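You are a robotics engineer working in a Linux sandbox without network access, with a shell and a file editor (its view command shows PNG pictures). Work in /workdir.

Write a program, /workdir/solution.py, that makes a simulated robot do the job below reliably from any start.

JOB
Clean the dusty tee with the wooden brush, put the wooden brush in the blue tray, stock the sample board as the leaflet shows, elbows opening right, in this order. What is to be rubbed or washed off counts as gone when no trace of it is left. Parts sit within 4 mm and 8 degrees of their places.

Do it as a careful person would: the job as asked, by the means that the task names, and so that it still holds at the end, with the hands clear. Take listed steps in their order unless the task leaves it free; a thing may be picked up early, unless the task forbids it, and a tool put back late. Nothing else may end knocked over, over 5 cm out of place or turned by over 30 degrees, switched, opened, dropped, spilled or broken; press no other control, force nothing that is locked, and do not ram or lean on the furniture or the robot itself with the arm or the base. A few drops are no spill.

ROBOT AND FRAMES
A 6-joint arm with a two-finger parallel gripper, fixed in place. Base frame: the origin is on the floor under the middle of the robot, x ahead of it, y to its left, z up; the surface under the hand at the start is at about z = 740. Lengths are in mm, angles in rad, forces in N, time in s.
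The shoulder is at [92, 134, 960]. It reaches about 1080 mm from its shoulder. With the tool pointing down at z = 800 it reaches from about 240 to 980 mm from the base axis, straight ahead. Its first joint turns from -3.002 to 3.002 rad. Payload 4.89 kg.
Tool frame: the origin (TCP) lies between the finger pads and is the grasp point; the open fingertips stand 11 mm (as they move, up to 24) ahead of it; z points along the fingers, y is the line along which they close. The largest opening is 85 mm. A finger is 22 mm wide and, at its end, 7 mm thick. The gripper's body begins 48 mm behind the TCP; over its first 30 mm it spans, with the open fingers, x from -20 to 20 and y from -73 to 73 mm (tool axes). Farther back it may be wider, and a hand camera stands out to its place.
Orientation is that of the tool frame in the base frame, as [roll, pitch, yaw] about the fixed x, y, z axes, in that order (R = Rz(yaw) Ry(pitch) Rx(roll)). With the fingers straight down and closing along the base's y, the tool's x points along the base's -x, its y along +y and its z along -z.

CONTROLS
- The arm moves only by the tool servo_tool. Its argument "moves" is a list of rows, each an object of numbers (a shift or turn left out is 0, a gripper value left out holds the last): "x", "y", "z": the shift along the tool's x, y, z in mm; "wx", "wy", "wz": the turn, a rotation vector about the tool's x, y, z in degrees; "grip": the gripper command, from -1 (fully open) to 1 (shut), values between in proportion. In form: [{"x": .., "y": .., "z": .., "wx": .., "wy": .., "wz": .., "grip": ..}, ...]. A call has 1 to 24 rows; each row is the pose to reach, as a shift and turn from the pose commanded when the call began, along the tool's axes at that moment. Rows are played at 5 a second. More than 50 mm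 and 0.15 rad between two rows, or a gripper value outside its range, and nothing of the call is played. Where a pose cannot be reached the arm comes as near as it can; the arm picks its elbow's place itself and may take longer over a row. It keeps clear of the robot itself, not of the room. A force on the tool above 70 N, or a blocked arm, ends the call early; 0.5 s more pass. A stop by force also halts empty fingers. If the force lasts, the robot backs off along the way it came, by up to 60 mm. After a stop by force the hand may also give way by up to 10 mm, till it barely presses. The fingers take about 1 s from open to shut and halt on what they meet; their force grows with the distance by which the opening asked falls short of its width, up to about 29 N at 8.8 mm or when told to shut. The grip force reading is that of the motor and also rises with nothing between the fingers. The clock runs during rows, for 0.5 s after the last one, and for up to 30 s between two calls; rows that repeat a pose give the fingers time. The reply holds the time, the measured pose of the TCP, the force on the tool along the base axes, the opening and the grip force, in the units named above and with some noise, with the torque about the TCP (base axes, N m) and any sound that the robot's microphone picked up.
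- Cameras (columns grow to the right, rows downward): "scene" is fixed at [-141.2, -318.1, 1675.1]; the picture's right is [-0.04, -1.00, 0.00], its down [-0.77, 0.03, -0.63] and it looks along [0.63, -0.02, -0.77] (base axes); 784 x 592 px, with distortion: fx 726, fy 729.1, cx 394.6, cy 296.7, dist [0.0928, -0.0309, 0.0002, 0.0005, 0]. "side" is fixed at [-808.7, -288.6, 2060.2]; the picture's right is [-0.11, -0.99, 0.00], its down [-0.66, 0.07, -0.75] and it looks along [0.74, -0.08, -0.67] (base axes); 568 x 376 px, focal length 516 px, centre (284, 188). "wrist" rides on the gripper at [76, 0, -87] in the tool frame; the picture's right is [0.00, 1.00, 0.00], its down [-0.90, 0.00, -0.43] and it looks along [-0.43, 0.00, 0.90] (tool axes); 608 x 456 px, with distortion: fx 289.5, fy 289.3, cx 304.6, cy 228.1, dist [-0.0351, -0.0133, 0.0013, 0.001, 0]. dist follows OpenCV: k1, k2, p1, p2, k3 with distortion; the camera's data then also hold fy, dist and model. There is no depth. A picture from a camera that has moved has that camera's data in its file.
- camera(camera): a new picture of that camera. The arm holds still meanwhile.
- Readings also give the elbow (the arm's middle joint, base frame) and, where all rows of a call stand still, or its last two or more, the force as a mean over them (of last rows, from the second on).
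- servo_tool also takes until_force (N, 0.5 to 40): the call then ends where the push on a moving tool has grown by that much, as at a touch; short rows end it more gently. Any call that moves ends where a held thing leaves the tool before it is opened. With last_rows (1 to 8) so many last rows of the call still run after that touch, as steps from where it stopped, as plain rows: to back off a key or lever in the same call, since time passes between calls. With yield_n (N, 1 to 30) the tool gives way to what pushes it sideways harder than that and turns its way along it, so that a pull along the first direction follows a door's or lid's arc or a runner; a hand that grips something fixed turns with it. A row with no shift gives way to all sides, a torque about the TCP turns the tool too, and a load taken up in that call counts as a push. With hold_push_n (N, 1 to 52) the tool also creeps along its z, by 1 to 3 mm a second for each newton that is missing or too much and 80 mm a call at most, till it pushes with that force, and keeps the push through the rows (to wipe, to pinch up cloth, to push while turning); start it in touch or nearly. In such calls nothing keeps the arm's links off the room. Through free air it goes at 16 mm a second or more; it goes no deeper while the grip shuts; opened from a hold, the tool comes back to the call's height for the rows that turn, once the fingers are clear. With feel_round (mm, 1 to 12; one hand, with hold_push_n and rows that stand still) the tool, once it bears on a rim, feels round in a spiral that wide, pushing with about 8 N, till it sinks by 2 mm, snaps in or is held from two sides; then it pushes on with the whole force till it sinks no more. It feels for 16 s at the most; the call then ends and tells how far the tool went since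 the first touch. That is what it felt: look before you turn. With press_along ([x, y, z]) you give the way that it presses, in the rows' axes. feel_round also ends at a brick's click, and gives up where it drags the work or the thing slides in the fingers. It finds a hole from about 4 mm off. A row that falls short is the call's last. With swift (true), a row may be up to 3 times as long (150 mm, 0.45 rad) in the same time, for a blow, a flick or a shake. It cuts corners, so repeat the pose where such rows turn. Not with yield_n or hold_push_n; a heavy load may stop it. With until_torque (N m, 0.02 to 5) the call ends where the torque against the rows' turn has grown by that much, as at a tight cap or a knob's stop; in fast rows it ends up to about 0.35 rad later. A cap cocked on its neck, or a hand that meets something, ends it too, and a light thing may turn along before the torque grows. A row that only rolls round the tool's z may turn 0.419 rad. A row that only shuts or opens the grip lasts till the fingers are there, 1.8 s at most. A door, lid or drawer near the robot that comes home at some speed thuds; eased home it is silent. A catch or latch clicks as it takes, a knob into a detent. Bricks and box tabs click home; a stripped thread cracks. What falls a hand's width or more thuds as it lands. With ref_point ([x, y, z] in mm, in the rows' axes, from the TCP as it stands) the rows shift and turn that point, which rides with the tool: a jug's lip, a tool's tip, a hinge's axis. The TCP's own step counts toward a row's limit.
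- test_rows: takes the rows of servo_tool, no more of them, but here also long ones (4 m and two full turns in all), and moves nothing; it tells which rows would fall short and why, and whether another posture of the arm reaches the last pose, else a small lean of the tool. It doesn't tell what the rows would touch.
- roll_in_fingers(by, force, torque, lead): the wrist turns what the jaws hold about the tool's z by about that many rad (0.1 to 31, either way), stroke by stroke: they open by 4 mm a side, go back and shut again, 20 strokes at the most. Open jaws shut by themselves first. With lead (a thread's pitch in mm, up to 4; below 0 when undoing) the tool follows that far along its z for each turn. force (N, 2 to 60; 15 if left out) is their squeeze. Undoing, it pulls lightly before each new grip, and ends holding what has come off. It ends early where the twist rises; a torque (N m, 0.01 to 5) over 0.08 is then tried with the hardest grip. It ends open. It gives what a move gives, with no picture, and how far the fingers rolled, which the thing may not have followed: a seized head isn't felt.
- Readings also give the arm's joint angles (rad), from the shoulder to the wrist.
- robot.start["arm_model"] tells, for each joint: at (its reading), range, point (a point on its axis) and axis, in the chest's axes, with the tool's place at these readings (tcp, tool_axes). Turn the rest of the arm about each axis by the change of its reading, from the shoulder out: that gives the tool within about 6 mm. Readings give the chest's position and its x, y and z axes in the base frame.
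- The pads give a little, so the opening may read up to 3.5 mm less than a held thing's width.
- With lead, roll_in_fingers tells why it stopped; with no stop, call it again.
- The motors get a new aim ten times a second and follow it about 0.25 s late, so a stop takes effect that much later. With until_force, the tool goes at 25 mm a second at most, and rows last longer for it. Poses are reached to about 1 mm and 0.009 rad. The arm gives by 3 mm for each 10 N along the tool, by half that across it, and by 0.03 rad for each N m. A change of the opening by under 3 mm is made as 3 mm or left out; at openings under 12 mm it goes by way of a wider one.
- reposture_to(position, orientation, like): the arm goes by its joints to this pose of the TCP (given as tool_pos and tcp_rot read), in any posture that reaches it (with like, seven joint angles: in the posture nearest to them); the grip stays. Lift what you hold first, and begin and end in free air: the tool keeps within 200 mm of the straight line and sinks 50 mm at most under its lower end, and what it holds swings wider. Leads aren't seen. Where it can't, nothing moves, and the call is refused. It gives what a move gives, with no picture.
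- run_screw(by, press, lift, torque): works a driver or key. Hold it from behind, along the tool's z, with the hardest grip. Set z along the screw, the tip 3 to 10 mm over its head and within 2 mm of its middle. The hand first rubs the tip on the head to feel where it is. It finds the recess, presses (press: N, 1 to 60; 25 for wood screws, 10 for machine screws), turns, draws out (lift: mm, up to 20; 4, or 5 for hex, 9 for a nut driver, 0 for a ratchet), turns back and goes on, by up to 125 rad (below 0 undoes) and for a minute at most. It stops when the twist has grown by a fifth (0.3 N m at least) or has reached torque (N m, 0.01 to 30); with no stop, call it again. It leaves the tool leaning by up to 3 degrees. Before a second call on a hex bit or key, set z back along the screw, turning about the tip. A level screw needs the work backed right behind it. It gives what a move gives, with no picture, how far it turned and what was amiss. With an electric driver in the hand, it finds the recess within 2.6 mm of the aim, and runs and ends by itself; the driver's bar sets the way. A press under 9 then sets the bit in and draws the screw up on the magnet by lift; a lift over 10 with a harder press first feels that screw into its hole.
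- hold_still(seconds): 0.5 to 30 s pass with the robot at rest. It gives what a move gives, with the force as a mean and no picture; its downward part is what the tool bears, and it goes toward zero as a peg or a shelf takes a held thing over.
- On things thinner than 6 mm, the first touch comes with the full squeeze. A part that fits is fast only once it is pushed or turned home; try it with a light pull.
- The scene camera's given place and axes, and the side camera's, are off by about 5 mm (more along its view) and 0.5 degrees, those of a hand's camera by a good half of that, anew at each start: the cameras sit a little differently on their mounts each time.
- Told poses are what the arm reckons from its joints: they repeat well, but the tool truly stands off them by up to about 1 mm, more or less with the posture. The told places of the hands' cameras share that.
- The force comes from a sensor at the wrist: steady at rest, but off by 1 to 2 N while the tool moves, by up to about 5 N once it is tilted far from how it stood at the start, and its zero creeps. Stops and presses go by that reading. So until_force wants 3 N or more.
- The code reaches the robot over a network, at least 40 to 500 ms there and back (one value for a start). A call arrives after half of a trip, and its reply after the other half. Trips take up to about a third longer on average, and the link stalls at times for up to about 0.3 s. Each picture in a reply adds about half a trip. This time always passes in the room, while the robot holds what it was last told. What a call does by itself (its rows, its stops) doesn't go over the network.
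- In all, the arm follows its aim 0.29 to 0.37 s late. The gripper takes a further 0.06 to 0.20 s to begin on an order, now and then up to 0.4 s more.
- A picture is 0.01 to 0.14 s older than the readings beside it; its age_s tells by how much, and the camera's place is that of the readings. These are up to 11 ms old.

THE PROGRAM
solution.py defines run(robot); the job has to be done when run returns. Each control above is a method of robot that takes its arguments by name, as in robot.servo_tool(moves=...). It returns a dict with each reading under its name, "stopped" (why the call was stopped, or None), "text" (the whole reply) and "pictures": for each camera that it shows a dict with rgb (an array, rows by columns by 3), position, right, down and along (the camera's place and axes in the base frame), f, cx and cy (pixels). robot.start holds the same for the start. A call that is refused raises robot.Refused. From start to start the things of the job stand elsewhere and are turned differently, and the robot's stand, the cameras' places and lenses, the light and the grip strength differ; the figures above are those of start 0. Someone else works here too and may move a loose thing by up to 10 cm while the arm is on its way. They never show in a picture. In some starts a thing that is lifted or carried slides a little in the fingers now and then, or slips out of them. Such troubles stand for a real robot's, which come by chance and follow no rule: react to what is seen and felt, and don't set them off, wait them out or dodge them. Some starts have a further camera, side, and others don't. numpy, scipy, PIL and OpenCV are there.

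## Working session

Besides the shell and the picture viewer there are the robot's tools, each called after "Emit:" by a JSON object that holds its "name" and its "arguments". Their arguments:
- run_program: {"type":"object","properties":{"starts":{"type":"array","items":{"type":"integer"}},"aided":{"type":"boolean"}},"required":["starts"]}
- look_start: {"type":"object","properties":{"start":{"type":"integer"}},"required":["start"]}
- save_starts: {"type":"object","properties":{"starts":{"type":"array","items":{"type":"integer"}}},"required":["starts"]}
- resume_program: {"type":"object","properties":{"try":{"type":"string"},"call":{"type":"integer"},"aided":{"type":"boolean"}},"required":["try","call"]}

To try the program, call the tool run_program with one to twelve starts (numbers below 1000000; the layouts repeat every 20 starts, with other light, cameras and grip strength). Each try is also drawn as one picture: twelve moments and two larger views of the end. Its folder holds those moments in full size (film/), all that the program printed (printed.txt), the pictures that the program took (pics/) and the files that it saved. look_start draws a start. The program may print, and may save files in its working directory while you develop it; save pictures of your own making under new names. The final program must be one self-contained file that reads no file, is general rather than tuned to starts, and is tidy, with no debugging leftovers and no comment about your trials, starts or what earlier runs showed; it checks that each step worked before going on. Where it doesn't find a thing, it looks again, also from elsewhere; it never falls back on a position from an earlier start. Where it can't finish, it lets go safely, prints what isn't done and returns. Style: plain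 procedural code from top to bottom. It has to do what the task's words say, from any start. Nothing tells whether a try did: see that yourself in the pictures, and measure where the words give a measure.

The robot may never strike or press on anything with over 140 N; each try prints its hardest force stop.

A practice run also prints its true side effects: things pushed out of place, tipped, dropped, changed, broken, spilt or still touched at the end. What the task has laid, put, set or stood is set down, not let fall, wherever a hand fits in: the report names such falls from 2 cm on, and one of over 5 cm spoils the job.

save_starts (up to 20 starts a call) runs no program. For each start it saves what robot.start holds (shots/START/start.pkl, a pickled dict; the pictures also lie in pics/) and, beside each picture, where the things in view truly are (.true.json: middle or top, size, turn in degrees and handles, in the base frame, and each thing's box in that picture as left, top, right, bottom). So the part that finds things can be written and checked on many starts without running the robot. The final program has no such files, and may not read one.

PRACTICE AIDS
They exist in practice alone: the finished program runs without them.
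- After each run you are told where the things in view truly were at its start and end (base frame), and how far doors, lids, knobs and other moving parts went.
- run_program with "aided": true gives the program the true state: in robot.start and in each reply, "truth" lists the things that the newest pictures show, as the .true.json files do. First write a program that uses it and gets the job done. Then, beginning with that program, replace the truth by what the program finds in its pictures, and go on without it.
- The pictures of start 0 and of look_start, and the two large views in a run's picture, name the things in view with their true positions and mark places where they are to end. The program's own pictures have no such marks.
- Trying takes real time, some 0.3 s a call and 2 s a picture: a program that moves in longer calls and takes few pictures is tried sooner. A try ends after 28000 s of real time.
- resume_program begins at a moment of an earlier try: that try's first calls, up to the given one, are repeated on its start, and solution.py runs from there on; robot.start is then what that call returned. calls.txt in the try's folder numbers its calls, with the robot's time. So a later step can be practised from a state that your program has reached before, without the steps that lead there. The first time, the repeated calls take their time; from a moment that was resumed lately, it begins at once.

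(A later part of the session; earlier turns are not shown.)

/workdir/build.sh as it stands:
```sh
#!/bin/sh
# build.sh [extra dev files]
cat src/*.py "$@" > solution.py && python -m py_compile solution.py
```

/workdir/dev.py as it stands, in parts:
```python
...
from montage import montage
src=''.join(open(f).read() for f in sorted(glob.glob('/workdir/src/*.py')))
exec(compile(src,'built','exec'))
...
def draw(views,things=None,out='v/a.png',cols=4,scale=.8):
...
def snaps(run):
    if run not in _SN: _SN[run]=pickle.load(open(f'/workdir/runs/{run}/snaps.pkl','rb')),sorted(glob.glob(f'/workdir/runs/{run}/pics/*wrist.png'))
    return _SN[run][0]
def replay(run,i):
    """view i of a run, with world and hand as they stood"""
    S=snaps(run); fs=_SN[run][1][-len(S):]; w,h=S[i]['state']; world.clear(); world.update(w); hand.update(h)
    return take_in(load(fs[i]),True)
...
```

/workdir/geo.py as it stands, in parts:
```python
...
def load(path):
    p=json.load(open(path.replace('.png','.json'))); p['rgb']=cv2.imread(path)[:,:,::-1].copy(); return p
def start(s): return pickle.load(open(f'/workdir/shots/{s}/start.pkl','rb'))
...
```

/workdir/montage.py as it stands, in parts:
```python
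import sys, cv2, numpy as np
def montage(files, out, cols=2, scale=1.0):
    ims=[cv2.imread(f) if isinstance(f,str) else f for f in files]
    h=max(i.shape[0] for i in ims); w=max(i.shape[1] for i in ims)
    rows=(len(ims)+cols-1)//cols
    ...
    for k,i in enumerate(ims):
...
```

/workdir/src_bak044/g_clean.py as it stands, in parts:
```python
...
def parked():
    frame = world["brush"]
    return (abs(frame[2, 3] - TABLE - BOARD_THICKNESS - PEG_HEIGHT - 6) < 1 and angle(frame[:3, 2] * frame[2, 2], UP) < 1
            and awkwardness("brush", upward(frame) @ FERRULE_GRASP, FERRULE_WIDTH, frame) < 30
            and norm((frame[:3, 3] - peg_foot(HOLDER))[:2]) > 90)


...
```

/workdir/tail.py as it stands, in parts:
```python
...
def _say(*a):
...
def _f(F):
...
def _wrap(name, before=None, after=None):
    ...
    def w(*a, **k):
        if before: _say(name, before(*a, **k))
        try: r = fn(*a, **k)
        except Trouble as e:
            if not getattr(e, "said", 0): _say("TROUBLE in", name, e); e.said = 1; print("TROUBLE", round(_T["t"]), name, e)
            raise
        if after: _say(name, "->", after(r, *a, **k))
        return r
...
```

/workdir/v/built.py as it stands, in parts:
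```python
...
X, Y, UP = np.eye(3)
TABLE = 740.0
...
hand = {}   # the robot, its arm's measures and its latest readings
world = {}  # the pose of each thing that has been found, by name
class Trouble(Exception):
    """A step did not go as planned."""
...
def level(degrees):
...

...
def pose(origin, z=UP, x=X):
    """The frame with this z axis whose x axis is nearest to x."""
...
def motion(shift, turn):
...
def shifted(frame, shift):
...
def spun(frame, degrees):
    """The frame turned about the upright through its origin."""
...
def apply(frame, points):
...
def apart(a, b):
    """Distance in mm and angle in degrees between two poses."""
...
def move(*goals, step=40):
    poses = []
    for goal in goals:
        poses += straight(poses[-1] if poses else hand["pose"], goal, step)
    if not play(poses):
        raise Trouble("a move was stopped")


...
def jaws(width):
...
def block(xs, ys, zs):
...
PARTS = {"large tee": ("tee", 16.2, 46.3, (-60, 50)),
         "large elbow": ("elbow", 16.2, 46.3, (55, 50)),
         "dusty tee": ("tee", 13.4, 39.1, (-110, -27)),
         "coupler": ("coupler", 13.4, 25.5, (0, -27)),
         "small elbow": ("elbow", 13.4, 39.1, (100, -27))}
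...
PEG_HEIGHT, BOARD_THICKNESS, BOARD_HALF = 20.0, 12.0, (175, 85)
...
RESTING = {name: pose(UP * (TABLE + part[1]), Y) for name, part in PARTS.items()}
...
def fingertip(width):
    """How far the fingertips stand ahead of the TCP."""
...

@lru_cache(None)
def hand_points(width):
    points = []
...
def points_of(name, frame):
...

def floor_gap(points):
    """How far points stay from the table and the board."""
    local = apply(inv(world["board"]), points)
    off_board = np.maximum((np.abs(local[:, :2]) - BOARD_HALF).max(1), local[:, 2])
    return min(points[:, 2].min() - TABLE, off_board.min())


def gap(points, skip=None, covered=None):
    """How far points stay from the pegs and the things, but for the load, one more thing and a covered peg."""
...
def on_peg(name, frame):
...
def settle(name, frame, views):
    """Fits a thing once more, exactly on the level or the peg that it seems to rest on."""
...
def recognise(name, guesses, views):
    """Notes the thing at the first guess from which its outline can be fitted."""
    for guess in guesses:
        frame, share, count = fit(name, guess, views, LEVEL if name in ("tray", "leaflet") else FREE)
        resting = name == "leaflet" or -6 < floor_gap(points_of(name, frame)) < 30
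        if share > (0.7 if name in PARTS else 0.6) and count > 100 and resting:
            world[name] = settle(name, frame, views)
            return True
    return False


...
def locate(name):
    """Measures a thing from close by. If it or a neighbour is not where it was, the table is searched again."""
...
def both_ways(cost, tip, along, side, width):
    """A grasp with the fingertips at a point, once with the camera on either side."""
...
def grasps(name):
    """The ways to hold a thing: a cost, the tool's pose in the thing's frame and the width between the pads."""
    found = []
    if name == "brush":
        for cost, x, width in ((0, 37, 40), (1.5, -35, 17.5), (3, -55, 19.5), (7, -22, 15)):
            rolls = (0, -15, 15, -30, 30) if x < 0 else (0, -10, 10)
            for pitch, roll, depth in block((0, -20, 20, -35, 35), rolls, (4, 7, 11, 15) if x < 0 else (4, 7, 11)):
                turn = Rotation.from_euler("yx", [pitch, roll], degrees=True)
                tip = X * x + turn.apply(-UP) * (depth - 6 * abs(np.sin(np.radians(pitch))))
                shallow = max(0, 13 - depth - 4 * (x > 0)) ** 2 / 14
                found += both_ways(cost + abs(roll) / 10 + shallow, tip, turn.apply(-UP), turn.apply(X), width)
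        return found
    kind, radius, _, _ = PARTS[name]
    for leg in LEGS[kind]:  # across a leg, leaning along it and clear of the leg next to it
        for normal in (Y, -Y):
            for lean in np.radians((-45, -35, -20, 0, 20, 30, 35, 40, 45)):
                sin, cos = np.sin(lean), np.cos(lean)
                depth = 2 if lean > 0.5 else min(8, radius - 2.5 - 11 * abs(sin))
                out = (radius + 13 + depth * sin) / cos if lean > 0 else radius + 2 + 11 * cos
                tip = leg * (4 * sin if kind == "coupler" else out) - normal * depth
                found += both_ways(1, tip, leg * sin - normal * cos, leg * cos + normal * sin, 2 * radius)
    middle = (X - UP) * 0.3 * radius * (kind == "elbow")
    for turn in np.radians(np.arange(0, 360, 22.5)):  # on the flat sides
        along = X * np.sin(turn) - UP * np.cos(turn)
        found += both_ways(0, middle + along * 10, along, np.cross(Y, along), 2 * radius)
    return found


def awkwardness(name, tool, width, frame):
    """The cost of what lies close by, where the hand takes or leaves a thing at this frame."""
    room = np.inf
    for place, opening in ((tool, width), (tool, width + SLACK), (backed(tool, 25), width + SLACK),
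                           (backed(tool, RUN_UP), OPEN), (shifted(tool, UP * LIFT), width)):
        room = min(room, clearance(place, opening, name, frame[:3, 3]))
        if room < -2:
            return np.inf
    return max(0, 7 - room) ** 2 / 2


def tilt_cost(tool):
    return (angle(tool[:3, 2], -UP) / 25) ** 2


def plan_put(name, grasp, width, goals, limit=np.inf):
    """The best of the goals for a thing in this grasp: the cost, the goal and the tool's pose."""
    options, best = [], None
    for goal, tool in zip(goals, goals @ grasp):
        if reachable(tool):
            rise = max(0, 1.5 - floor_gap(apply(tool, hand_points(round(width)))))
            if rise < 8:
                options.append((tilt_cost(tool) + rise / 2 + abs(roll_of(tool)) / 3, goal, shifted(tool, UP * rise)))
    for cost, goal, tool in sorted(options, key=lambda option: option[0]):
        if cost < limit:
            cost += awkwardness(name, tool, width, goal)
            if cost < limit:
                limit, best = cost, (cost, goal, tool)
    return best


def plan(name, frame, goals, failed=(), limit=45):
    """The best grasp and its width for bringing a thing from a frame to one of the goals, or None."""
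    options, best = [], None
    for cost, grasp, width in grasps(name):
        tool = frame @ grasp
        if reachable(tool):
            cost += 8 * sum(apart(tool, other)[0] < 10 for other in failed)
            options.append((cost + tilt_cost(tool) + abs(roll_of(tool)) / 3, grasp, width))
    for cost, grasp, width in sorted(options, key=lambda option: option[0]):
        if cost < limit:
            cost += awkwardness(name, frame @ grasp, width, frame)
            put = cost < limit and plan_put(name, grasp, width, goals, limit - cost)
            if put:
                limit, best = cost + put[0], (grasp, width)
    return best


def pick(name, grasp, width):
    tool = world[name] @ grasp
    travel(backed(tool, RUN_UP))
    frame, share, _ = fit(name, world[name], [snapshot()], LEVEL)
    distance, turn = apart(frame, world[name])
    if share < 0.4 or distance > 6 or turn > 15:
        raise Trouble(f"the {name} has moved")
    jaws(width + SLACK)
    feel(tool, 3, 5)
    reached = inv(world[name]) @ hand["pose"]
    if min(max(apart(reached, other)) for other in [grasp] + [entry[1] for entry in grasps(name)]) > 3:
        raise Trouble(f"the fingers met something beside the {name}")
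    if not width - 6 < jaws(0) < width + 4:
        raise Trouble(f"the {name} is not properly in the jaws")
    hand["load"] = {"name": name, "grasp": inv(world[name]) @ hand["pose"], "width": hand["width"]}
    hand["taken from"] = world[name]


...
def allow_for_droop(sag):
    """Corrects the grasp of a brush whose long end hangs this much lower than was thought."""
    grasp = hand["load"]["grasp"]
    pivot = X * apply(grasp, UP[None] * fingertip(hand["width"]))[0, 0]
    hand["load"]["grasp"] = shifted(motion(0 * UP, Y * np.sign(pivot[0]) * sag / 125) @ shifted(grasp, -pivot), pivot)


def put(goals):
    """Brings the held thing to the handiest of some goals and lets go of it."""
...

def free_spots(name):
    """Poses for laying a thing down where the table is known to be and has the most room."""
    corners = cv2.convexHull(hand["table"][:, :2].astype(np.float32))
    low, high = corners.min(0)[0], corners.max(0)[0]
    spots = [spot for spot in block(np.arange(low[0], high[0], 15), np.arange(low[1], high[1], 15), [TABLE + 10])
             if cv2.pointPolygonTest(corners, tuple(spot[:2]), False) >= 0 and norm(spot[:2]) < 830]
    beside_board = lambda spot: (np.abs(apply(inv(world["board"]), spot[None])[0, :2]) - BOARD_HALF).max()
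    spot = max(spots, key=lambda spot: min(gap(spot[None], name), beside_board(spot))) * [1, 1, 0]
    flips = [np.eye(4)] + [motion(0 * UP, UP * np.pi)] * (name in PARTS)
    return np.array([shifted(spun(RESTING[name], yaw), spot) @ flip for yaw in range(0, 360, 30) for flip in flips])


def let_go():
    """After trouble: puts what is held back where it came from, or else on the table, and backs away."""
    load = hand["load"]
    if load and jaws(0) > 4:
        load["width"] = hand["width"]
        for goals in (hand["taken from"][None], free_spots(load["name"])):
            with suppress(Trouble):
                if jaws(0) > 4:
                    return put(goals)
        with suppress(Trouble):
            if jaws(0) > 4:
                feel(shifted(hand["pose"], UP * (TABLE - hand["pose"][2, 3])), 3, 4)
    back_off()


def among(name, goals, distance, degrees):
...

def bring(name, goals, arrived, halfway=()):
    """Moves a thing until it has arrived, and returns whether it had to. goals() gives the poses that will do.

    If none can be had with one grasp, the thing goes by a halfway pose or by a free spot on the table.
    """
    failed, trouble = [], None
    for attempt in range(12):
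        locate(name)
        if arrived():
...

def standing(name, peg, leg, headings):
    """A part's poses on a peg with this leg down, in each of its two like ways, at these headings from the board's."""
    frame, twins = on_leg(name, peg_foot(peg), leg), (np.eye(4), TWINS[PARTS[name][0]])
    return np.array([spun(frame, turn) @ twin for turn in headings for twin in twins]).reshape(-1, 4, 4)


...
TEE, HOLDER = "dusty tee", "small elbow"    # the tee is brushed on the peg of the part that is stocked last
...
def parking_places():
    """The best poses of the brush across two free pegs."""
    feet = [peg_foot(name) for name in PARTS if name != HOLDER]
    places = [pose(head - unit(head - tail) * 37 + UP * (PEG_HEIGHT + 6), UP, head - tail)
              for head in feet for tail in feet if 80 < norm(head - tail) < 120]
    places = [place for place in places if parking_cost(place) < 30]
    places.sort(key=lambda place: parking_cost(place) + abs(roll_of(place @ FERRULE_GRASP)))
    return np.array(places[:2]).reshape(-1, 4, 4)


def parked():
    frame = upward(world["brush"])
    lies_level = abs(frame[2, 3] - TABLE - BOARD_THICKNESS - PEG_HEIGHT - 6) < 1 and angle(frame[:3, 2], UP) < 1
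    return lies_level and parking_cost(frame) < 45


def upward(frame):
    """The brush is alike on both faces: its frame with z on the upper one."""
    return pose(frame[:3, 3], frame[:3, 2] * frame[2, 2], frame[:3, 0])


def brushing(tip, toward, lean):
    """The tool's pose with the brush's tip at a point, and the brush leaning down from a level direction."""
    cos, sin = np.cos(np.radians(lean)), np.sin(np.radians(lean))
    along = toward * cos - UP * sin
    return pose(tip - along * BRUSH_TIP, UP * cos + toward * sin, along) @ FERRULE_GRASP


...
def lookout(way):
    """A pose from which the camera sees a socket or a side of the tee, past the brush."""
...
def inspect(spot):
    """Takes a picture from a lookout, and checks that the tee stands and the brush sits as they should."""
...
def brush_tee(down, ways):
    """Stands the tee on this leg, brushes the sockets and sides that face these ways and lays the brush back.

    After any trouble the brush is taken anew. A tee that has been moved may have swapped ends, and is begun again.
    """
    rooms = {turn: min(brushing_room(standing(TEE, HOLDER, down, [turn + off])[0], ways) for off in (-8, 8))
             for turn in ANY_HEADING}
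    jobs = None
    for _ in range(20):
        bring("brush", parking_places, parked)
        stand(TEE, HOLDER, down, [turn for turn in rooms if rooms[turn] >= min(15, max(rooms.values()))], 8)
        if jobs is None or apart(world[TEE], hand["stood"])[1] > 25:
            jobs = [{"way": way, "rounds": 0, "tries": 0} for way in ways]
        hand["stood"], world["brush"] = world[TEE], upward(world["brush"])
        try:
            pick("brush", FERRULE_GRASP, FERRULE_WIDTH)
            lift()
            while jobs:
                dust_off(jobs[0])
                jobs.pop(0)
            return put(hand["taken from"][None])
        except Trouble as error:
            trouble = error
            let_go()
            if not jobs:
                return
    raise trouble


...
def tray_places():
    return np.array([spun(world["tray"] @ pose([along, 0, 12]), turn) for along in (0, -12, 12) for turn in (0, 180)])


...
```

```bash
cd /workdir && cat > /tmp/ed.py <<'E'
def sub(f,a,b):
    s=open(f).read(); assert s.count(a)==1,(f,a,s.count(a)); open(f,'w').write(s.replace(a,b))
def between(f,a,b,new):
    s=open(f).read(); i=s.index(a); j=s.index(b,i) if b else len(s); open(f,'w').write(s[:i]+new+s[j:])
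A,B,C,D,E,F,G,H=['/workdir/src/'+n+'.py' for n in 'a_core b_shapes c_vision d_clear e_find f_handle g_clean h_run'.split()]
E
cp /tmp/ed.py /workdir/ed.py
cat > /tmp/p1.py <<'E'
from ed import *
between(F,'@lru_cache(None)\ndef grasps','    kind, radius, _, _ = PARTS[name]\n    for leg','''def brush_grasps():
    """Grasps of the ferrule and of the handle: across the edges, or across the faces of a brush that is on edge."""
    found = []
    for cost, x, wide, thick in ((0, 37, 40, 12), (1.5, -35, 17.5, 9.5), (3, -55, 19.5, 9.5), (7, -22, 15, 9)):
        across_edges = [(0, skew, wide) for skew in ((0, -15, 15, -30, 30) if x < 0 else (0, -10, 10))]
        across_faces = [(roll, skew, thick) for roll in (90, -90) for skew in (0, -15, 15)]
        for roll, skew, width in across_edges + across_faces:
            for pitch, depth, _ in block((0, -20, 20, -35, 35), (4, 7, 11, 15) if x < 0 else (4, 7, 11), [0]):
                turn = Rotation.from_euler("yx", [pitch, roll + skew], degrees=True)
                tip = X * x + turn.apply(-UP) * (depth - 6 * abs(np.sin(np.radians(pitch))))
                shallow = max(0, 13 - depth - 4 * (x > 0)) ** 2 / 14
                found += both_ways(cost + (skew / 12) ** 2 + shallow, tip, turn.apply(-UP), turn.apply(X), width)
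    return found


@lru_cache(None)
def grasps(name):
    """The ways to hold a thing: a cost, the tool's pose in the thing's frame and the width between the pads."""
    if name == "brush":
        return brush_grasps()
    found = []
''')
sub(F,'''        if room < -2:
''','''        if room < -7:
''')
sub(F,'''            cost += 8 * sum(apart(tool, other)[0] < 10 for other in failed)
''','''            cost += 8 * sum(norm(tips_of(tool, width) - spot) < 12 for spot in failed)
''')
sub(F,'''def tilt_cost(tool):''','''def tips_of(tool, width):
    return tool[:3, 3] + tool[:3, 2] * fingertip(width)


def tilt_cost(tool):''')
sub(F,"    if share < 0.4 or distance > 6 or turn > 15:","    if share < 0.3 or distance > 10 or turn > 15:")
sub(F,"    pivot = X * apply(grasp, UP[None] * fingertip(hand[\"width\"]))[0, 0]","    pivot = X * tips_of(grasp, hand[\"width\"])[0]")
between(F,'def free_spots','def let_go','''def free_spots(name):
    """Poses for laying a thing aside: the brush beside the pegs, a part where the known table has the most room."""
    if name == "brush":
        spots = [spun(world["board"] @ pose([x, y, 6]), turn) for x, y, turn in block((-60, 0, 60), (10, -64), (0, 180))]
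        return [spot for spot in spots if gap(points_of(name, spot), name) > 1]
    corners = cv2.convexHull(hand["table"][:, :2].astype(np.float32))
    low, high = corners.min(0)[0], corners.max(0)[0]
    spots = [spot for spot in block(np.arange(low[0], high[0], 15), np.arange(low[1], high[1], 15), [TABLE + 10])
             if cv2.pointPolygonTest(corners, tuple(spot[:2]), False) >= 0 and norm(spot[:2]) < 830]
    spot = max(spots, key=lambda spot: min(gap(spot[None], name), beside_board(spot[None])[0])) * [1, 1, 0]
    flips = np.eye(4), motion(0 * UP, UP * np.pi)
    return [shifted(spun(RESTING[name], yaw), spot) @ flip for yaw in range(0, 360, 30) for flip in flips]


def loosely(name, spots):
    """The spots, and for the brush also the rolled poses over them from which it tips flat when let go."""
    rolls = (0, 30, -30, 60, -60) if name == "brush" else [0]
    return [shifted(spot @ motion(0 * UP, X * np.radians(roll)), UP * abs(roll) / 4) for spot in spots for roll in rolls]


''')
sub(D,'''def floor_gap(points):
    """How far points stay from the table and the board."""
    local = apply(inv(world["board"]), points)
    off_board = np.maximum((np.abs(local[:, :2]) - BOARD_HALF).max(1), local[:, 2])
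''','''def beside_board(points):
    return (np.abs(apply(inv(world["board"]), points)[:, :2]) - BOARD_HALF).max(1)


def floor_gap(points):
    """How far points stay from the table and the board."""
    off_board = np.maximum(beside_board(points), points[:, 2] - TABLE - BOARD_THICKNESS)
''')
sub(F,"    for goal, tool in zip(goals, goals @ grasp):\n","    for goal in goals:\n        tool = goal @ grasp\n")
sub(F,'''(hand["taken from"][None], free_spots(load["name"])):''','''([hand["taken from"]], loosely(load["name"], free_spots(load["name"]))):''')
between(F,'def bring(','def standing','''def next_move(name, goals, halfway, failed):
    """A grasp and the poses to bring a thing to: the goals if one grasp will do, else halfway poses or free spots."""
    stops = [] if among(name, halfway, 4, 12) else halfway
    for targets, limit in ((goals, 25), (stops, 45), (goals, 55)):
        way = plan(name, world[name], targets, failed, limit)
        if way:
            return way, targets
    targets = loosely(name, [spot for spot in free_spots(name) if plan(name, spot, halfway or goals, limit=25)])
    way = plan(name, world[name], targets, failed, 130)
    if not way:
        raise Trouble(f"no way to take hold of the {name}")
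    return way, targets


def bring(name, goals, arrived, halfway=()):
    """Moves a thing until it has arrived, and returns whether it had to. goals() gives the poses that will do."""
    failed, trouble = [], None
    for attempt in range(12):
        locate(name)
        if arrived():
            return attempt > 0
        (grasp, width), targets = next_move(name, goals(), halfway, failed)
        spot = tips_of(world[name] @ grasp, width)
        try:
            pick(name, grasp, width)
            put(targets)
        except Trouble as error:
            trouble = error
            failed.append(spot)
            let_go()
    raise Trouble(f"the {name} does not get to its place ({trouble})")


''')
sub(F,"    return np.array([spun(frame, turn) @ twin for turn in headings for twin in twins]).reshape(-1, 4, 4)","    return [spun(frame, turn) @ twin for turn in headings for twin in twins]")
sub(G,"    return np.array(places[:2]).reshape(-1, 4, 4)","    return places[:2]")
sub(G,'put(hand["taken from"][None])','put([hand["taken from"]])')
sub(H,'''np.array([spun(world["tray"] @ pose([along, 0, 12]), turn) for along in (0, -12, 12) for turn in (0, 180)])''','''[spun(world["tray"] @ pose([along, 0, 12]), turn) for along in (0, -12, 12) for turn in (0, 180)]''')
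# the brush's frame always has z on its upper face
between(G,'def upward','def brushing(','')
sub(G,'''    frame = upward(world["brush"])
''','''    frame = world["brush"]
''')
sub(G,'''hand["stood"], world["brush"] = world[TEE], upward(world["brush"])''','''hand["stood"] = world[TEE]''')
sub(E,'''            world[name] = settle(name, frame, views)
''','''            if name == "brush" and frame[2, 2] < 0:  # its faces are alike, and z is to be the upper one
                frame = frame @ motion(0 * UP, X * np.pi)
            world[name] = settle(name, frame, views)
''')
E
python /tmp/p1.py && time python plantest.py 0 3 11 2>&1 | cut -c1-400
```

```text
0 brush:16a0>0a0 dusty t:45a0>45a0 brush:45a0>45a0 dusty t:45a0>45a0 brush:45a0>45a0 brush:0a0>0a3 dusty t:0a0>0a0 large t:40a0>50a0 large e:40a0>50a0 large e:0a0>0a0 dusty t:0a0>0a0 coupler:45a0>45a0 small e:35a0>55a0 4230 13s
3 brush:14a0>20a0 dusty t:35a0>55a0 brush:45a0>45a0 dusty t:45a0>45a0 brush:45a0>45a0 brush:0a0>0a3 dusty t:0a0>0a0 large t:45a0>45a0 large e:27a0>55a0 large e:0a0>0a0 dusty t:0a0>0a0 coupler:45a0>45a0 small e:35a0>55a0 4159 12s
11 brush:12a0>0a0 dusty t:45a0>45a0 brush:45a0>45a0 dusty t:45a0>45a0 brush:45a0>45a0 brush:0a0>0a0 dusty t:0a0>0a0 large t:20a0>20a0STAGE large t:40a0>50a0 large e:45a0>45a2 large e:0a0>0a0 dusty t:0a0>0a0 coupler:40a0>50a0 small e:35a0>55a0 4397 32s
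real	0m57.038s
user	0m55.829s
sys	0m0.044s
```

```bash
cd /workdir && cat > tail_fault.py <<'E'


# ---- dev: practice faults (drops by opening the jaws, wrong beliefs about places), short brushing
import sys as _sys
_R = {"rng": None, "drops": 0, "shoves": 0}
_P = {"brush": 0.2, "part": 0.12, "shove": 0.1}
def _rng():
    if _R["rng"] is None: _R["rng"] = np.random.default_rng(int(hand["robot"].start["pictures"]["wrist"]["rgb"].sum()))
    return _R["rng"]
_play = play
def play(poses, **o):
    load = hand["load"]
    if load and _sys._getframe(1).f_code.co_name == "travel" and _R["drops"] < 6 and _rng().random() < _P["brush" if load["name"] == "brush" else "part"]:
        k = int(_rng().integers(1, len(poses) + 1)); _play(poses[:k], **o); _R["drops"] += 1
        _say("FAULT drop", load["name"], _f(hand["pose"] @ inv(load["grasp"])))
        jaws(hand["width"] + 25); jaws(0); raise Trouble(f"the {load['name']} slipped")
    return _play(poses, **o)
def _shove(name):
    if name in world and not on_peg(name, world[name]) and world[name][2, 3] < 768 and _R["shoves"] < 3 and _rng().random() < _P["shove"]:
        d = level(_rng().uniform(0, 360)) * _rng().uniform(15, 100); _R["shoves"] += 1
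        world[name] = shifted(spun(world[name], _rng().uniform(-25, 25)), d); _say("FAULT shove", name, d.round())
_locate, _pick = locate, pick
def locate(name): _shove(name); return _locate(name)
def pick(name, g, w): _shove(name); return _pick(name, g, w)
def dust_off(job): inspect(lookout(job["way"])); (brush_side if job["way"][1] else brush_socket)(job["way"], 0)
_wrap("next_move", None, lambda r, n, *a: f"{n} targets {len(r[1])}")
E
sed -i 's/print("TROUBLE", round(_T\["t"\]), name, e)/_T.get("quiet") or print("TROUBLE", round(_T["t"]), name, e)/' tail.py; echo '_T["quiet"] = 1' >> tail_fault.py
./build.sh tail.py tail_fault.py
```

```text
(no output)
```

Emit:
{"name": "run_program", "arguments": {"starts": [120,121,122,124,125,126,127,128,129,130]}}

```text
start 120: the program ran to its end; ended at 1127 s after 570 calls; force stops 0; side effects: none; picture: runs/051_start120/film.png
truly, at the start (base frame, mm): wooden brush middle [316.0, -512.0, 763.0], turned 75.0 degrees; dusty tee middle [406.0, -375.0, 753.0], turned -44.0 degrees; sample tray top [320.0, -615.0, 744.0], turned -135.0 degrees; large sample tee middle [742.0, -177.0, 756.0], turned 33.0 degrees; large sample elbow middle [506.0, -296.0, 756.0], turned -30.0 degrees; small sample coupler middle [558.0, -220.0, 753.0], turned -12.0 degrees; small sample elbow middle [648.0, -142.0, 753.0], turned -45.0 degrees; blue tray middle [320.0, -615.0, 750.0], turned -135.0 degrees
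truly, at the end (base frame, mm): wooden brush middle [328.0, -624.0, 750.0], turned -45.0 degrees; dusty tee middle [687.0, -320.0, 779.0], turned -135.0 degrees; sample tray top [320.0, -615.0, 744.0], turned -135.0 degrees; large sample tee middle [706.0, -409.0, 783.0], turned 45.0 degrees; large sample elbow middle [613.0, -501.0, 783.0], turned -135.0 degrees; small sample coupler middle [609.0, -397.0, 777.0], turned -161.0 degrees; small sample elbow middle [529.0, -478.0, 779.0], turned 39.0 degrees; brush rest middle [391.0, -526.0, 750.0], turned -34.0 degrees; blue tray middle [320.0, -615.0, 750.0], turned -135.0 degrees; sample board leaflet middle [896.0, -541.0, 873.0], turned -136.0 degrees
Done: the tee is brushed, the brush is in the tray and the board is stocked.
end t 1127 calls 570 pics 175 real 551

start 121: the program ran to its end; ended at 1597 s after 891 calls; force stops 0; side effects: none; picture: runs/051_start121/film.png
truly, at the start (base frame, mm): wooden brush middle [633.0, -574.0, 757.0], turned 90.0 degrees; dusty tee middle [533.0, -380.0, 753.0], turned -117.0 degrees; sample tray top [356.0, -643.0, 744.0], turned -119.0 degrees; large sample tee middle [878.0, -103.0, 756.0], turned -23.0 degrees; large sample elbow middle [579.0, -270.0, 756.0], turned -120.0 degrees; small sample coupler middle [649.0, -190.0, 753.0], turned -24.0 degrees; small sample elbow middle [733.0, -145.0, 753.0], turned -114.0 degrees
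truly, at the end (base frame, mm): wooden brush middle [367.0, -650.0, 750.0], turned 151.0 degrees; dusty tee middle [758.0, -320.0, 779.0], turned -135.0 degrees; sample tray top [356.0, -643.0, 744.0], turned -119.0 degrees; large sample tee middle [776.0, -409.0, 783.0], turned 45.0 degrees; large sample elbow middle [683.0, -501.0, 783.0], turned 37.0 degrees; small sample coupler middle [679.0, -397.0, 777.0], turned -6.0 degrees; small sample elbow middle [599.0, -477.0, 779.0], turned 38.0 degrees; brush rest middle [490.0, -567.0, 750.0], turned -35.0 degrees; sample board leaflet middle [916.0, -646.0, 873.0], turned -134.0 degrees; blue tray middle [356.0, -643.0, 750.0], turned -119.0 degrees
Done: the tee is brushed, the brush is in the tray and the board is stocked.
end t 1597 calls 891 pics 287 real 688

start 122: the program ran to its end; ended at 1292 s after 701 calls; force stops 0; side effects: none; picture: runs/051_start122/film.png
truly, at the start (base frame, mm): wooden brush middle [513.0, -447.0, 763.0], turned -52.0 degrees; dusty tee middle [485.0, -285.0, 753.0], turned 45.0 degrees; sample tray top [398.0, -562.0, 744.0], turned -133.0 degrees; large sample tee middle [889.0, -150.0, 756.0], turned -31.0 degrees; large sample elbow middle [549.0, -224.0, 756.0], turned -130.0 degrees; small sample coupler middle [637.0, -81.0, 753.0], turned -66.0 degrees; small sample elbow middle [715.0, -11.0, 753.0], turned -179.0 degrees; blue tray middle [398.0, -562.0, 750.0], turned -133.0 degrees
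truly, at the end (base frame, mm): wooden brush middle [407.0, -570.0, 750.0], turned 137.0 degrees; dusty tee middle [757.0, -177.0, 779.0], turned 46.0 degrees; sample tray top [398.0, -562.0, 744.0], turned -133.0 degrees; large sample tee middle [776.0, -267.0, 783.0], turned 45.0 degrees; large sample elbow middle [684.0, -359.0, 783.0], turned -135.0 degrees; small sample coupler middle [679.0, -255.0, 777.0], turned 25.0 degrees; small sample elbow middle [599.0, -336.0, 779.0], turned 40.0 degrees; sample board leaflet middle [848.0, -489.0, 873.0], turned -131.0 degrees; brush rest middle [462.0, -404.0, 750.0], turned -30.0 degrees; blue tray middle [398.0, -562.0, 750.0], turned -133.0 degrees
Done: the tee is brushed, the brush is in the tray and the board is stocked.
end t 1292 calls 701 pics 226 real 597

start 124: the program ran to its end; ended at 1688 s after 728 calls; force stops 0; side effects: none; picture: runs/051_start124/film.png
truly, at the start (base frame, mm): wooden brush middle [494.0, -599.0, 753.0], turned 80.0 degrees; dusty tee middle [387.0, -379.0, 753.0], turned 177.0 degrees; sample tray top [338.0, -694.0, 744.0], turned -131.0 degrees; large sample tee middle [902.0, -280.0, 756.0], turned 176.0 degrees; large sample elbow middle [472.0, -295.0, 756.0], turned 169.0 degrees; small sample coupler middle [590.0, -252.0, 753.0], turned -10.0 degrees; small sample elbow middle [736.0, -109.0, 753.0], turned 116.0 degrees; brush rest middle [386.0, -559.0, 750.0], turned -28.0 degrees
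truly, at the end (base frame, mm): wooden brush middle [347.0, -703.0, 750.0], turned -42.0 degrees; dusty tee middle [687.0, -320.0, 779.0], turned 45.0 degrees; sample tray top [338.0, -694.0, 744.0], turned -131.0 degrees; large sample tee middle [705.0, -408.0, 783.0], turned 45.0 degrees; large sample elbow middle [613.0, -502.0, 783.0], turned -135.0 degrees; small sample coupler middle [609.0, -397.0, 777.0], turned -99.0 degrees; small sample elbow middle [529.0, -476.0, 779.0], turned 36.0 degrees; sample board leaflet middle [759.0, -649.0, 873.0], turned -135.0 degrees; brush rest middle [386.0, -559.0, 750.0], turned -28.0 degrees; blue tray middle [338.0, -694.0, 750.0], turned -131.0 degrees
Done: the tee is brushed, the brush is in the tray and the board is stocked.
end t 1687 calls 728 pics 220 real 672

start 125: the program ran to its end; ended at 1246 s after 566 calls; force stops 0; side effects: none; picture: runs/051_start125/film.png
truly, at the start (base frame, mm): wooden brush middle [416.0, -406.0, 763.0], turned 93.0 degrees; dusty tee middle [493.0, -269.0, 753.0], turned 26.0 degrees; sample tray top [379.0, -484.0, 744.0], turned -155.0 degrees; large sample tee middle [919.0, -55.0, 756.0], turned 171.0 degrees; large sample elbow middle [600.0, -203.0, 756.0], turned 114.0 degrees; small sample coupler middle [677.0, -96.0, 753.0], turned -68.0 degrees; small sample elbow middle [797.0, 4.0, 753.0], turned -80.0 degrees
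truly, at the end (base frame, mm): wooden brush middle [385.0, -495.0, 750.0], turned 114.0 degrees; dusty tee middle [758.0, -177.0, 779.0], turned -136.0 degrees; sample tray top [379.0, -484.0, 744.0], turned -155.0 degrees; large sample tee middle [777.0, -267.0, 783.0], turned 45.0 degrees; large sample elbow middle [685.0, -360.0, 783.0], turned 38.0 degrees; small sample coupler middle [680.0, -256.0, 777.0], turned 142.0 degrees; small sample elbow middle [599.0, -335.0, 779.0], turned 37.0 degrees; brush rest middle [481.0, -427.0, 750.0], turned -55.0 degrees; sample board leaflet middle [877.0, -502.0, 873.0], turned -126.0 degrees; blue tray middle [379.0, -484.0, 750.0], turned -155.0 degrees
Done: the tee is brushed, the brush is in the tray and the board is stocked.
end t 1246 calls 566 pics 180 real 563

start 126: the program ran to its end; ended at 280 s after 155 calls; force stops 0; side effects: sample brush was dropped, not set down; wooden brush was let fall 10 cm into its place; picture: runs/051_start126/film.png
truly, at the start (base frame, mm): wooden brush middle [600.0, -498.0, 760.0], turned -75.0 degrees; dusty tee middle [463.0, -364.0, 753.0], turned -21.0 degrees; sample tray top [427.0, -590.0, 744.0], turned -135.0 degrees; large sample tee middle [947.0, -183.0, 756.0], turned -75.0 degrees; large sample elbow middle [651.0, -280.0, 756.0], turned -91.0 degrees; small sample coupler middle [669.0, -175.0, 753.0], turned -67.0 degrees; small sample elbow middle [749.0, -78.0, 753.0], turned -117.0 degrees
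truly, at the end (base frame, mm): wooden brush middle [741.0, -322.0, 758.0], turned -165.0 degrees; dusty tee middle [653.0, -423.0, 791.0], turned 44.0 degrees; sample tray top [427.0, -590.0, 744.0], turned -135.0 degrees; large sample tee middle [947.0, -183.0, 756.0], turned -75.0 degrees; large sample elbow middle [651.0, -280.0, 756.0], turned -91.0 degrees; small sample coupler middle [669.0, -175.0, 753.0], turned -67.0 degrees; small sample elbow middle [749.0, -78.0, 753.0], turned -117.0 degrees; sample board leaflet middle [975.0, -507.0, 873.0], turned -136.0 degrees; brush rest middle [535.0, -515.0, 750.0], turned -46.0 degrees
Not done: cleaning the tee, putting the brush in the tray, stocking the board, the last check (no way to take hold of the brush).
end t 280 calls 155 pics 50 real 157

start 127: the program ran to its end; ended at 437 s after 194 calls; force stops 0; side effects: sample brush was dropped, not set down; wooden brush was let fall 11 cm into its place; picture: runs/051_start127/film.png
truly, at the start (base frame, mm): wooden brush middle [553.0, -609.0, 755.0], turned -138.0 degrees; dusty tee middle [413.0, -347.0, 753.0], turned -51.0 degrees; sample tray top [387.0, -743.0, 744.0], turned -147.0 degrees; large sample tee middle [790.0, -188.0, 756.0], turned 71.0 degrees; large sample elbow middle [523.0, -288.0, 756.0], turned -170.0 degrees; small sample coupler middle [584.0, -231.0, 753.0], turned -40.0 degrees; small sample elbow middle [640.0, -145.0, 753.0], turned 49.0 degrees
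truly, at the end (base frame, mm): wooden brush middle [609.0, -346.0, 758.0], turned 50.0 degrees; dusty tee middle [549.0, -461.0, 791.0], turned 29.0 degrees; sample tray top [387.0, -743.0, 744.0], turned -147.0 degrees; large sample tee middle [790.0, -188.0, 756.0], turned 71.0 degrees; large sample elbow middle [523.0, -288.0, 756.0], turned -170.0 degrees; small sample coupler middle [584.0, -231.0, 753.0], turned -40.0 degrees; small sample elbow middle [640.0, -145.0, 753.0], turned 49.0 degrees; sample board leaflet middle [866.0, -594.0, 873.0], turned -144.0 degrees; brush rest middle [440.0, -564.0, 750.0], turned -30.0 degrees
Not done: cleaning the tee, putting the brush in the tray, stocking the board, the last check (no way to take hold of the brush).
end t 437 calls 194 pics 60 real 240

start 128: the program ran to its end; ended at 1535 s after 771 calls; force stops 0; side effects: none; picture: runs/051_start128/film.png
truly, at the start (base frame, mm): wooden brush middle [484.0, -471.0, 758.0], turned 26.0 degrees; dusty tee middle [444.0, -315.0, 753.0], turned 64.0 degrees; sample tray top [408.0, -540.0, 744.0], turned -143.0 degrees; large sample tee middle [913.0, -92.0, 756.0], turned -103.0 degrees; large sample elbow middle [635.0, -223.0, 756.0], turned -167.0 degrees; small sample coupler middle [703.0, -102.0, 753.0], turned -74.0 degrees; small sample elbow middle [743.0, -1.0, 753.0], turned 139.0 degrees
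truly, at the end (base frame, mm): wooden brush middle [414.0, -549.0, 750.0], turned -53.0 degrees; dusty tee middle [792.0, -213.0, 779.0], turned 45.0 degrees; sample tray top [408.0, -540.0, 744.0], turned -143.0 degrees; large sample tee middle [811.0, -303.0, 783.0], turned 45.0 degrees; large sample elbow middle [719.0, -395.0, 783.0], turned 38.0 degrees; small sample coupler middle [715.0, -291.0, 777.0], turned 47.0 degrees; small sample elbow middle [635.0, -371.0, 779.0], turned 39.0 degrees; brush rest middle [494.0, -457.0, 750.0], turned -43.0 degrees; sample board leaflet middle [970.0, -466.0, 873.0], turned -144.0 degrees; blue tray middle [408.0, -540.0, 750.0], turned -143.0 degrees
Done: the tee is brushed, the brush is in the tray and the board is stocked.
end t 1535 calls 771 pics 248 real 656

start 129: the program ran to its end; ended at 1217 s after 555 calls; force stops 0; side effects: none; picture: runs/051_start129/film.png
truly, at the start (base frame, mm): wooden brush middle [594.0, -564.0, 756.0], turned -71.0 degrees; dusty tee middle [449.0, -381.0, 753.0], turned -46.0 degrees; sample tray top [390.0, -700.0, 744.0], turned -161.0 degrees; large sample tee middle [813.0, -157.0, 756.0], turned -178.0 degrees; large sample elbow middle [549.0, -304.0, 756.0], turned -81.0 degrees; small sample coupler middle [623.0, -194.0, 753.0], turned -28.0 degrees; small sample elbow middle [756.0, -66.0, 753.0], turned -44.0 degrees
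truly, at the end (base frame, mm): wooden brush middle [394.0, -712.0, 750.0], turned -71.0 degrees; dusty tee middle [757.0, -319.0, 779.0], turned -135.0 degrees; sample tray top [390.0, -700.0, 744.0], turned -161.0 degrees; large sample tee middle [776.0, -409.0, 783.0], turned 45.0 degrees; large sample elbow middle [684.0, -502.0, 783.0], turned 38.0 degrees; small sample coupler middle [679.0, -397.0, 777.0], turned -145.0 degrees; small sample elbow middle [599.0, -477.0, 779.0], turned 38.0 degrees; brush rest middle [491.0, -567.0, 750.0], turned -35.0 degrees; sample board leaflet middle [905.0, -583.0, 873.0], turned -137.0 degrees; blue tray middle [390.0, -700.0, 750.0], turned -161.0 degrees
Done: the tee is brushed, the brush is in the tray and the board is stocked.
end t 1217 calls 555 pics 171 real 513

start 130: the program ran to its end; ended at 1020 s after 524 calls; force stops 0; side effects: sample large elbow on the floor; picture: runs/051_start130/film.png
truly, at the start (base frame, mm): wooden brush middle [474.0, -506.0, 762.0], turned -137.0 degrees; dusty tee middle [447.0, -238.0, 753.0], turned -161.0 degrees; sample tray top [420.0, -547.0, 744.0], turned -132.0 degrees; large sample tee middle [824.0, 94.0, 756.0], turned 65.0 degrees; large sample elbow middle [500.0, -117.0, 756.0], turned -33.0 degrees; small sample coupler middle [585.0, -45.0, 753.0], turned -72.0 degrees; small sample elbow middle [778.0, -14.0, 753.0], turned 139.0 degrees
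truly, at the end (base frame, mm): wooden brush middle [428.0, -555.0, 750.0], turned 138.0 degrees; dusty tee middle [573.0, -291.0, 779.0], turned -105.0 degrees; sample tray top [420.0, -547.0, 744.0], turned -132.0 degrees; large sample tee middle [741.0, -232.0, 783.0], turned 45.0 degrees; large sample elbow middle [340.0, 362.0, 16.0], turned 165.0 degrees; small sample coupler middle [585.0, -45.0, 753.0], turned -72.0 degrees; small sample elbow middle [778.0, -14.0, 753.0], turned 139.0 degrees; blue tray middle [420.0, -547.0, 750.0], turned -132.0 degrees; brush rest middle [456.0, -390.0, 750.0], turned -35.0 degrees; small enamel tin middle [578.0, -819.0, 776.0], turned -135.0 degrees
Not done: stocking the board, the last check (the large elbow is not to be found).
end t 1020 calls 524 pics 159 real 481
```

```bash
cd /workdir && for s in 126 127; do echo == $s; grep -E "FAULT|TROUBLE|locate|pick |next_move|stopped" runs/051_start$s/log.txt | tail -14 | cut -c1-170; done; echo; grep -E "FAULT" runs/051_start130/log.txt | cut -c1-150; for d in runs/051*; do echo $d $(grep -c "FAULT drop" $d/log.txt) $(grep -c "FAULT shove" $d/log.txt) "|" $(grep TROUBLE $d/log.txt | grep -v slipped | sed 's/.*TROUBLE in [a-z_]* //' | sort | uniq -c | tr -s ' ' | tr '\n' ';'); done
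```

```text
== 126
[147 c79 p26] TROUBLE in travel the brush slipped
[161 c89 p29] locate -> brush [790.5, -313.2, 763.7] x-129.0 up[0.06, -0.29, 0.95]
[161 c89 p29] next_move -> brush targets 2
[161 c89 p29] pick brush tilt 24 w 19.5
[174 c94 p30] pick -> w 18.8
[188 c98 p30]   stopped: stopped in row 19: touch [-0.4, 0.3, 0.0] w 18.8
[200 c107 p33] locate -> brush [783.2, -397.6, 778.0] x45.5 up[-0.0, 0.0, 1.0]
[208 c113 p36] locate -> dusty tee [643.3, -431.6, 791.1] z-135.2 up[-1.0, -0.0, -0.0]
[208 c113 p36] pick brush tilt 45 w 40.0
[220 c118 p37] pick -> w 40.0
[232 c123 p38] FAULT drop brush [737.9, -329.8, 869.1] x-134.9 up[-0.65, -0.01, 0.76]
[235 c125 p38] TROUBLE in travel the brush slipped
[273 c153 p50] locate -> brush [739.9, -321.6, 757.2] x-164.9 up[-0.02, 0.07, 1.0]
[273 c153 p50] TROUBLE in next_move no way to take hold of the brush
== 127
[314 c140 p43] locate -> brush [534.6, -411.2, 758.6] x-148.8 up[0.01, -0.08, 1.0]
[314 c140 p43] next_move -> brush targets 50
[314 c140 p43] pick brush tilt 35 w 40
[334 c145 p44] pick -> w 40.6
[350 c149 p44]   stopped: stopped in row 19: touch [-1.1, 0.8, 0.7] w 40.6
[364 c158 p47] locate -> brush [580.8, -371.5, 757.7] x44.8 up[-0.0, -0.19, 0.98]
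[364 c158 p47] next_move -> brush targets 2
[364 c158 p47] pick brush tilt 1 w 40
[379 c163 p48] pick -> w 40.2
[382 c165 p48]   stopped: stopped in row 7: the held thing left the tool; the commanded pose is now the measured one [-0.3, -0.2, 0.0] w 0.0
[382 c165 p48] TROUBLE in travel the brush slipped
[385 c167 p48] FAULT shove brush [ -8. -16.   0.]
[429 c192 p60] locate -> brush [607.9, -345.4, 757.0] x50.2 up[-0.02, -0.16, 0.99]
[429 c192 p60] TROUBLE in next_move no way to take hold of the brush

[76 c36 p15] FAULT drop brush [637.6, -305.4, 839.8] x-98.0 up[0.08, -0.04, 1.0]
[140 c73 p28] FAULT drop brush [733.7, -196.2, 844.8] x-78.2 up[0.0, -0.0, 1.0]
[302 c156 p53] FAULT drop brush [465.1, -406.9, 865.3] x46.8 up[-0.48, -0.01, 0.88]
[334 c174 p57] FAULT shove brush [-54.  42.   0.]
[468 c243 p78] FAULT drop brush [633.6, -176.5, 854.6] x98.8 up[-0.04, 0.03, 1.0]
[936 c474 p138] FAULT drop large elbow [414.1, -120.8, 841.5] x41.2 up[0.02, -0.98, 0.22]
runs/051_start120 2 1 | 1 the brush has moved;
runs/051_start121 6 3 | 1 the fingers met something beside the brush; 1 the large tee has moved;
runs/051_start122 4 3 | 1 the brush has moved;
runs/051_start124 5 3 | 1 the brush has moved; 2 the brush has slid or drooped in the fingers;
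runs/051_start125 1 3 | 1 the large elbow has moved;
runs/051_start126 2 0 | 1 no way to take hold of the brush;
runs/051_start127 1 1 | 1 no way to take hold of the brush;
runs/051_start128 6 3 | 1 the coupler has moved; 1 the small elbow has moved; 1 the tee has moved on its peg;
runs/051_start129 3 1 |
runs/051_start130 5 1 | 1 the fingers met something beside the brush; 1 the large elbow is not to be found;
```

```bash
cd /workdir && cat > /tmp/q.py <<'E'
from dev import *
ims=[]
for r in ('051_start126','051_start127'):
    S=snaps(r)
    for i in (len(S)-3,len(S)-2):
        v=replay(r,i); W=pickle.load(open(f'runs/{r}/world.pkl','rb')); ims+=draw([v],{'brush':W['brush']},None)
montage(ims,'v/a.png',4,.62)
E
python /tmp/q.py
```

```text
(no output)
```

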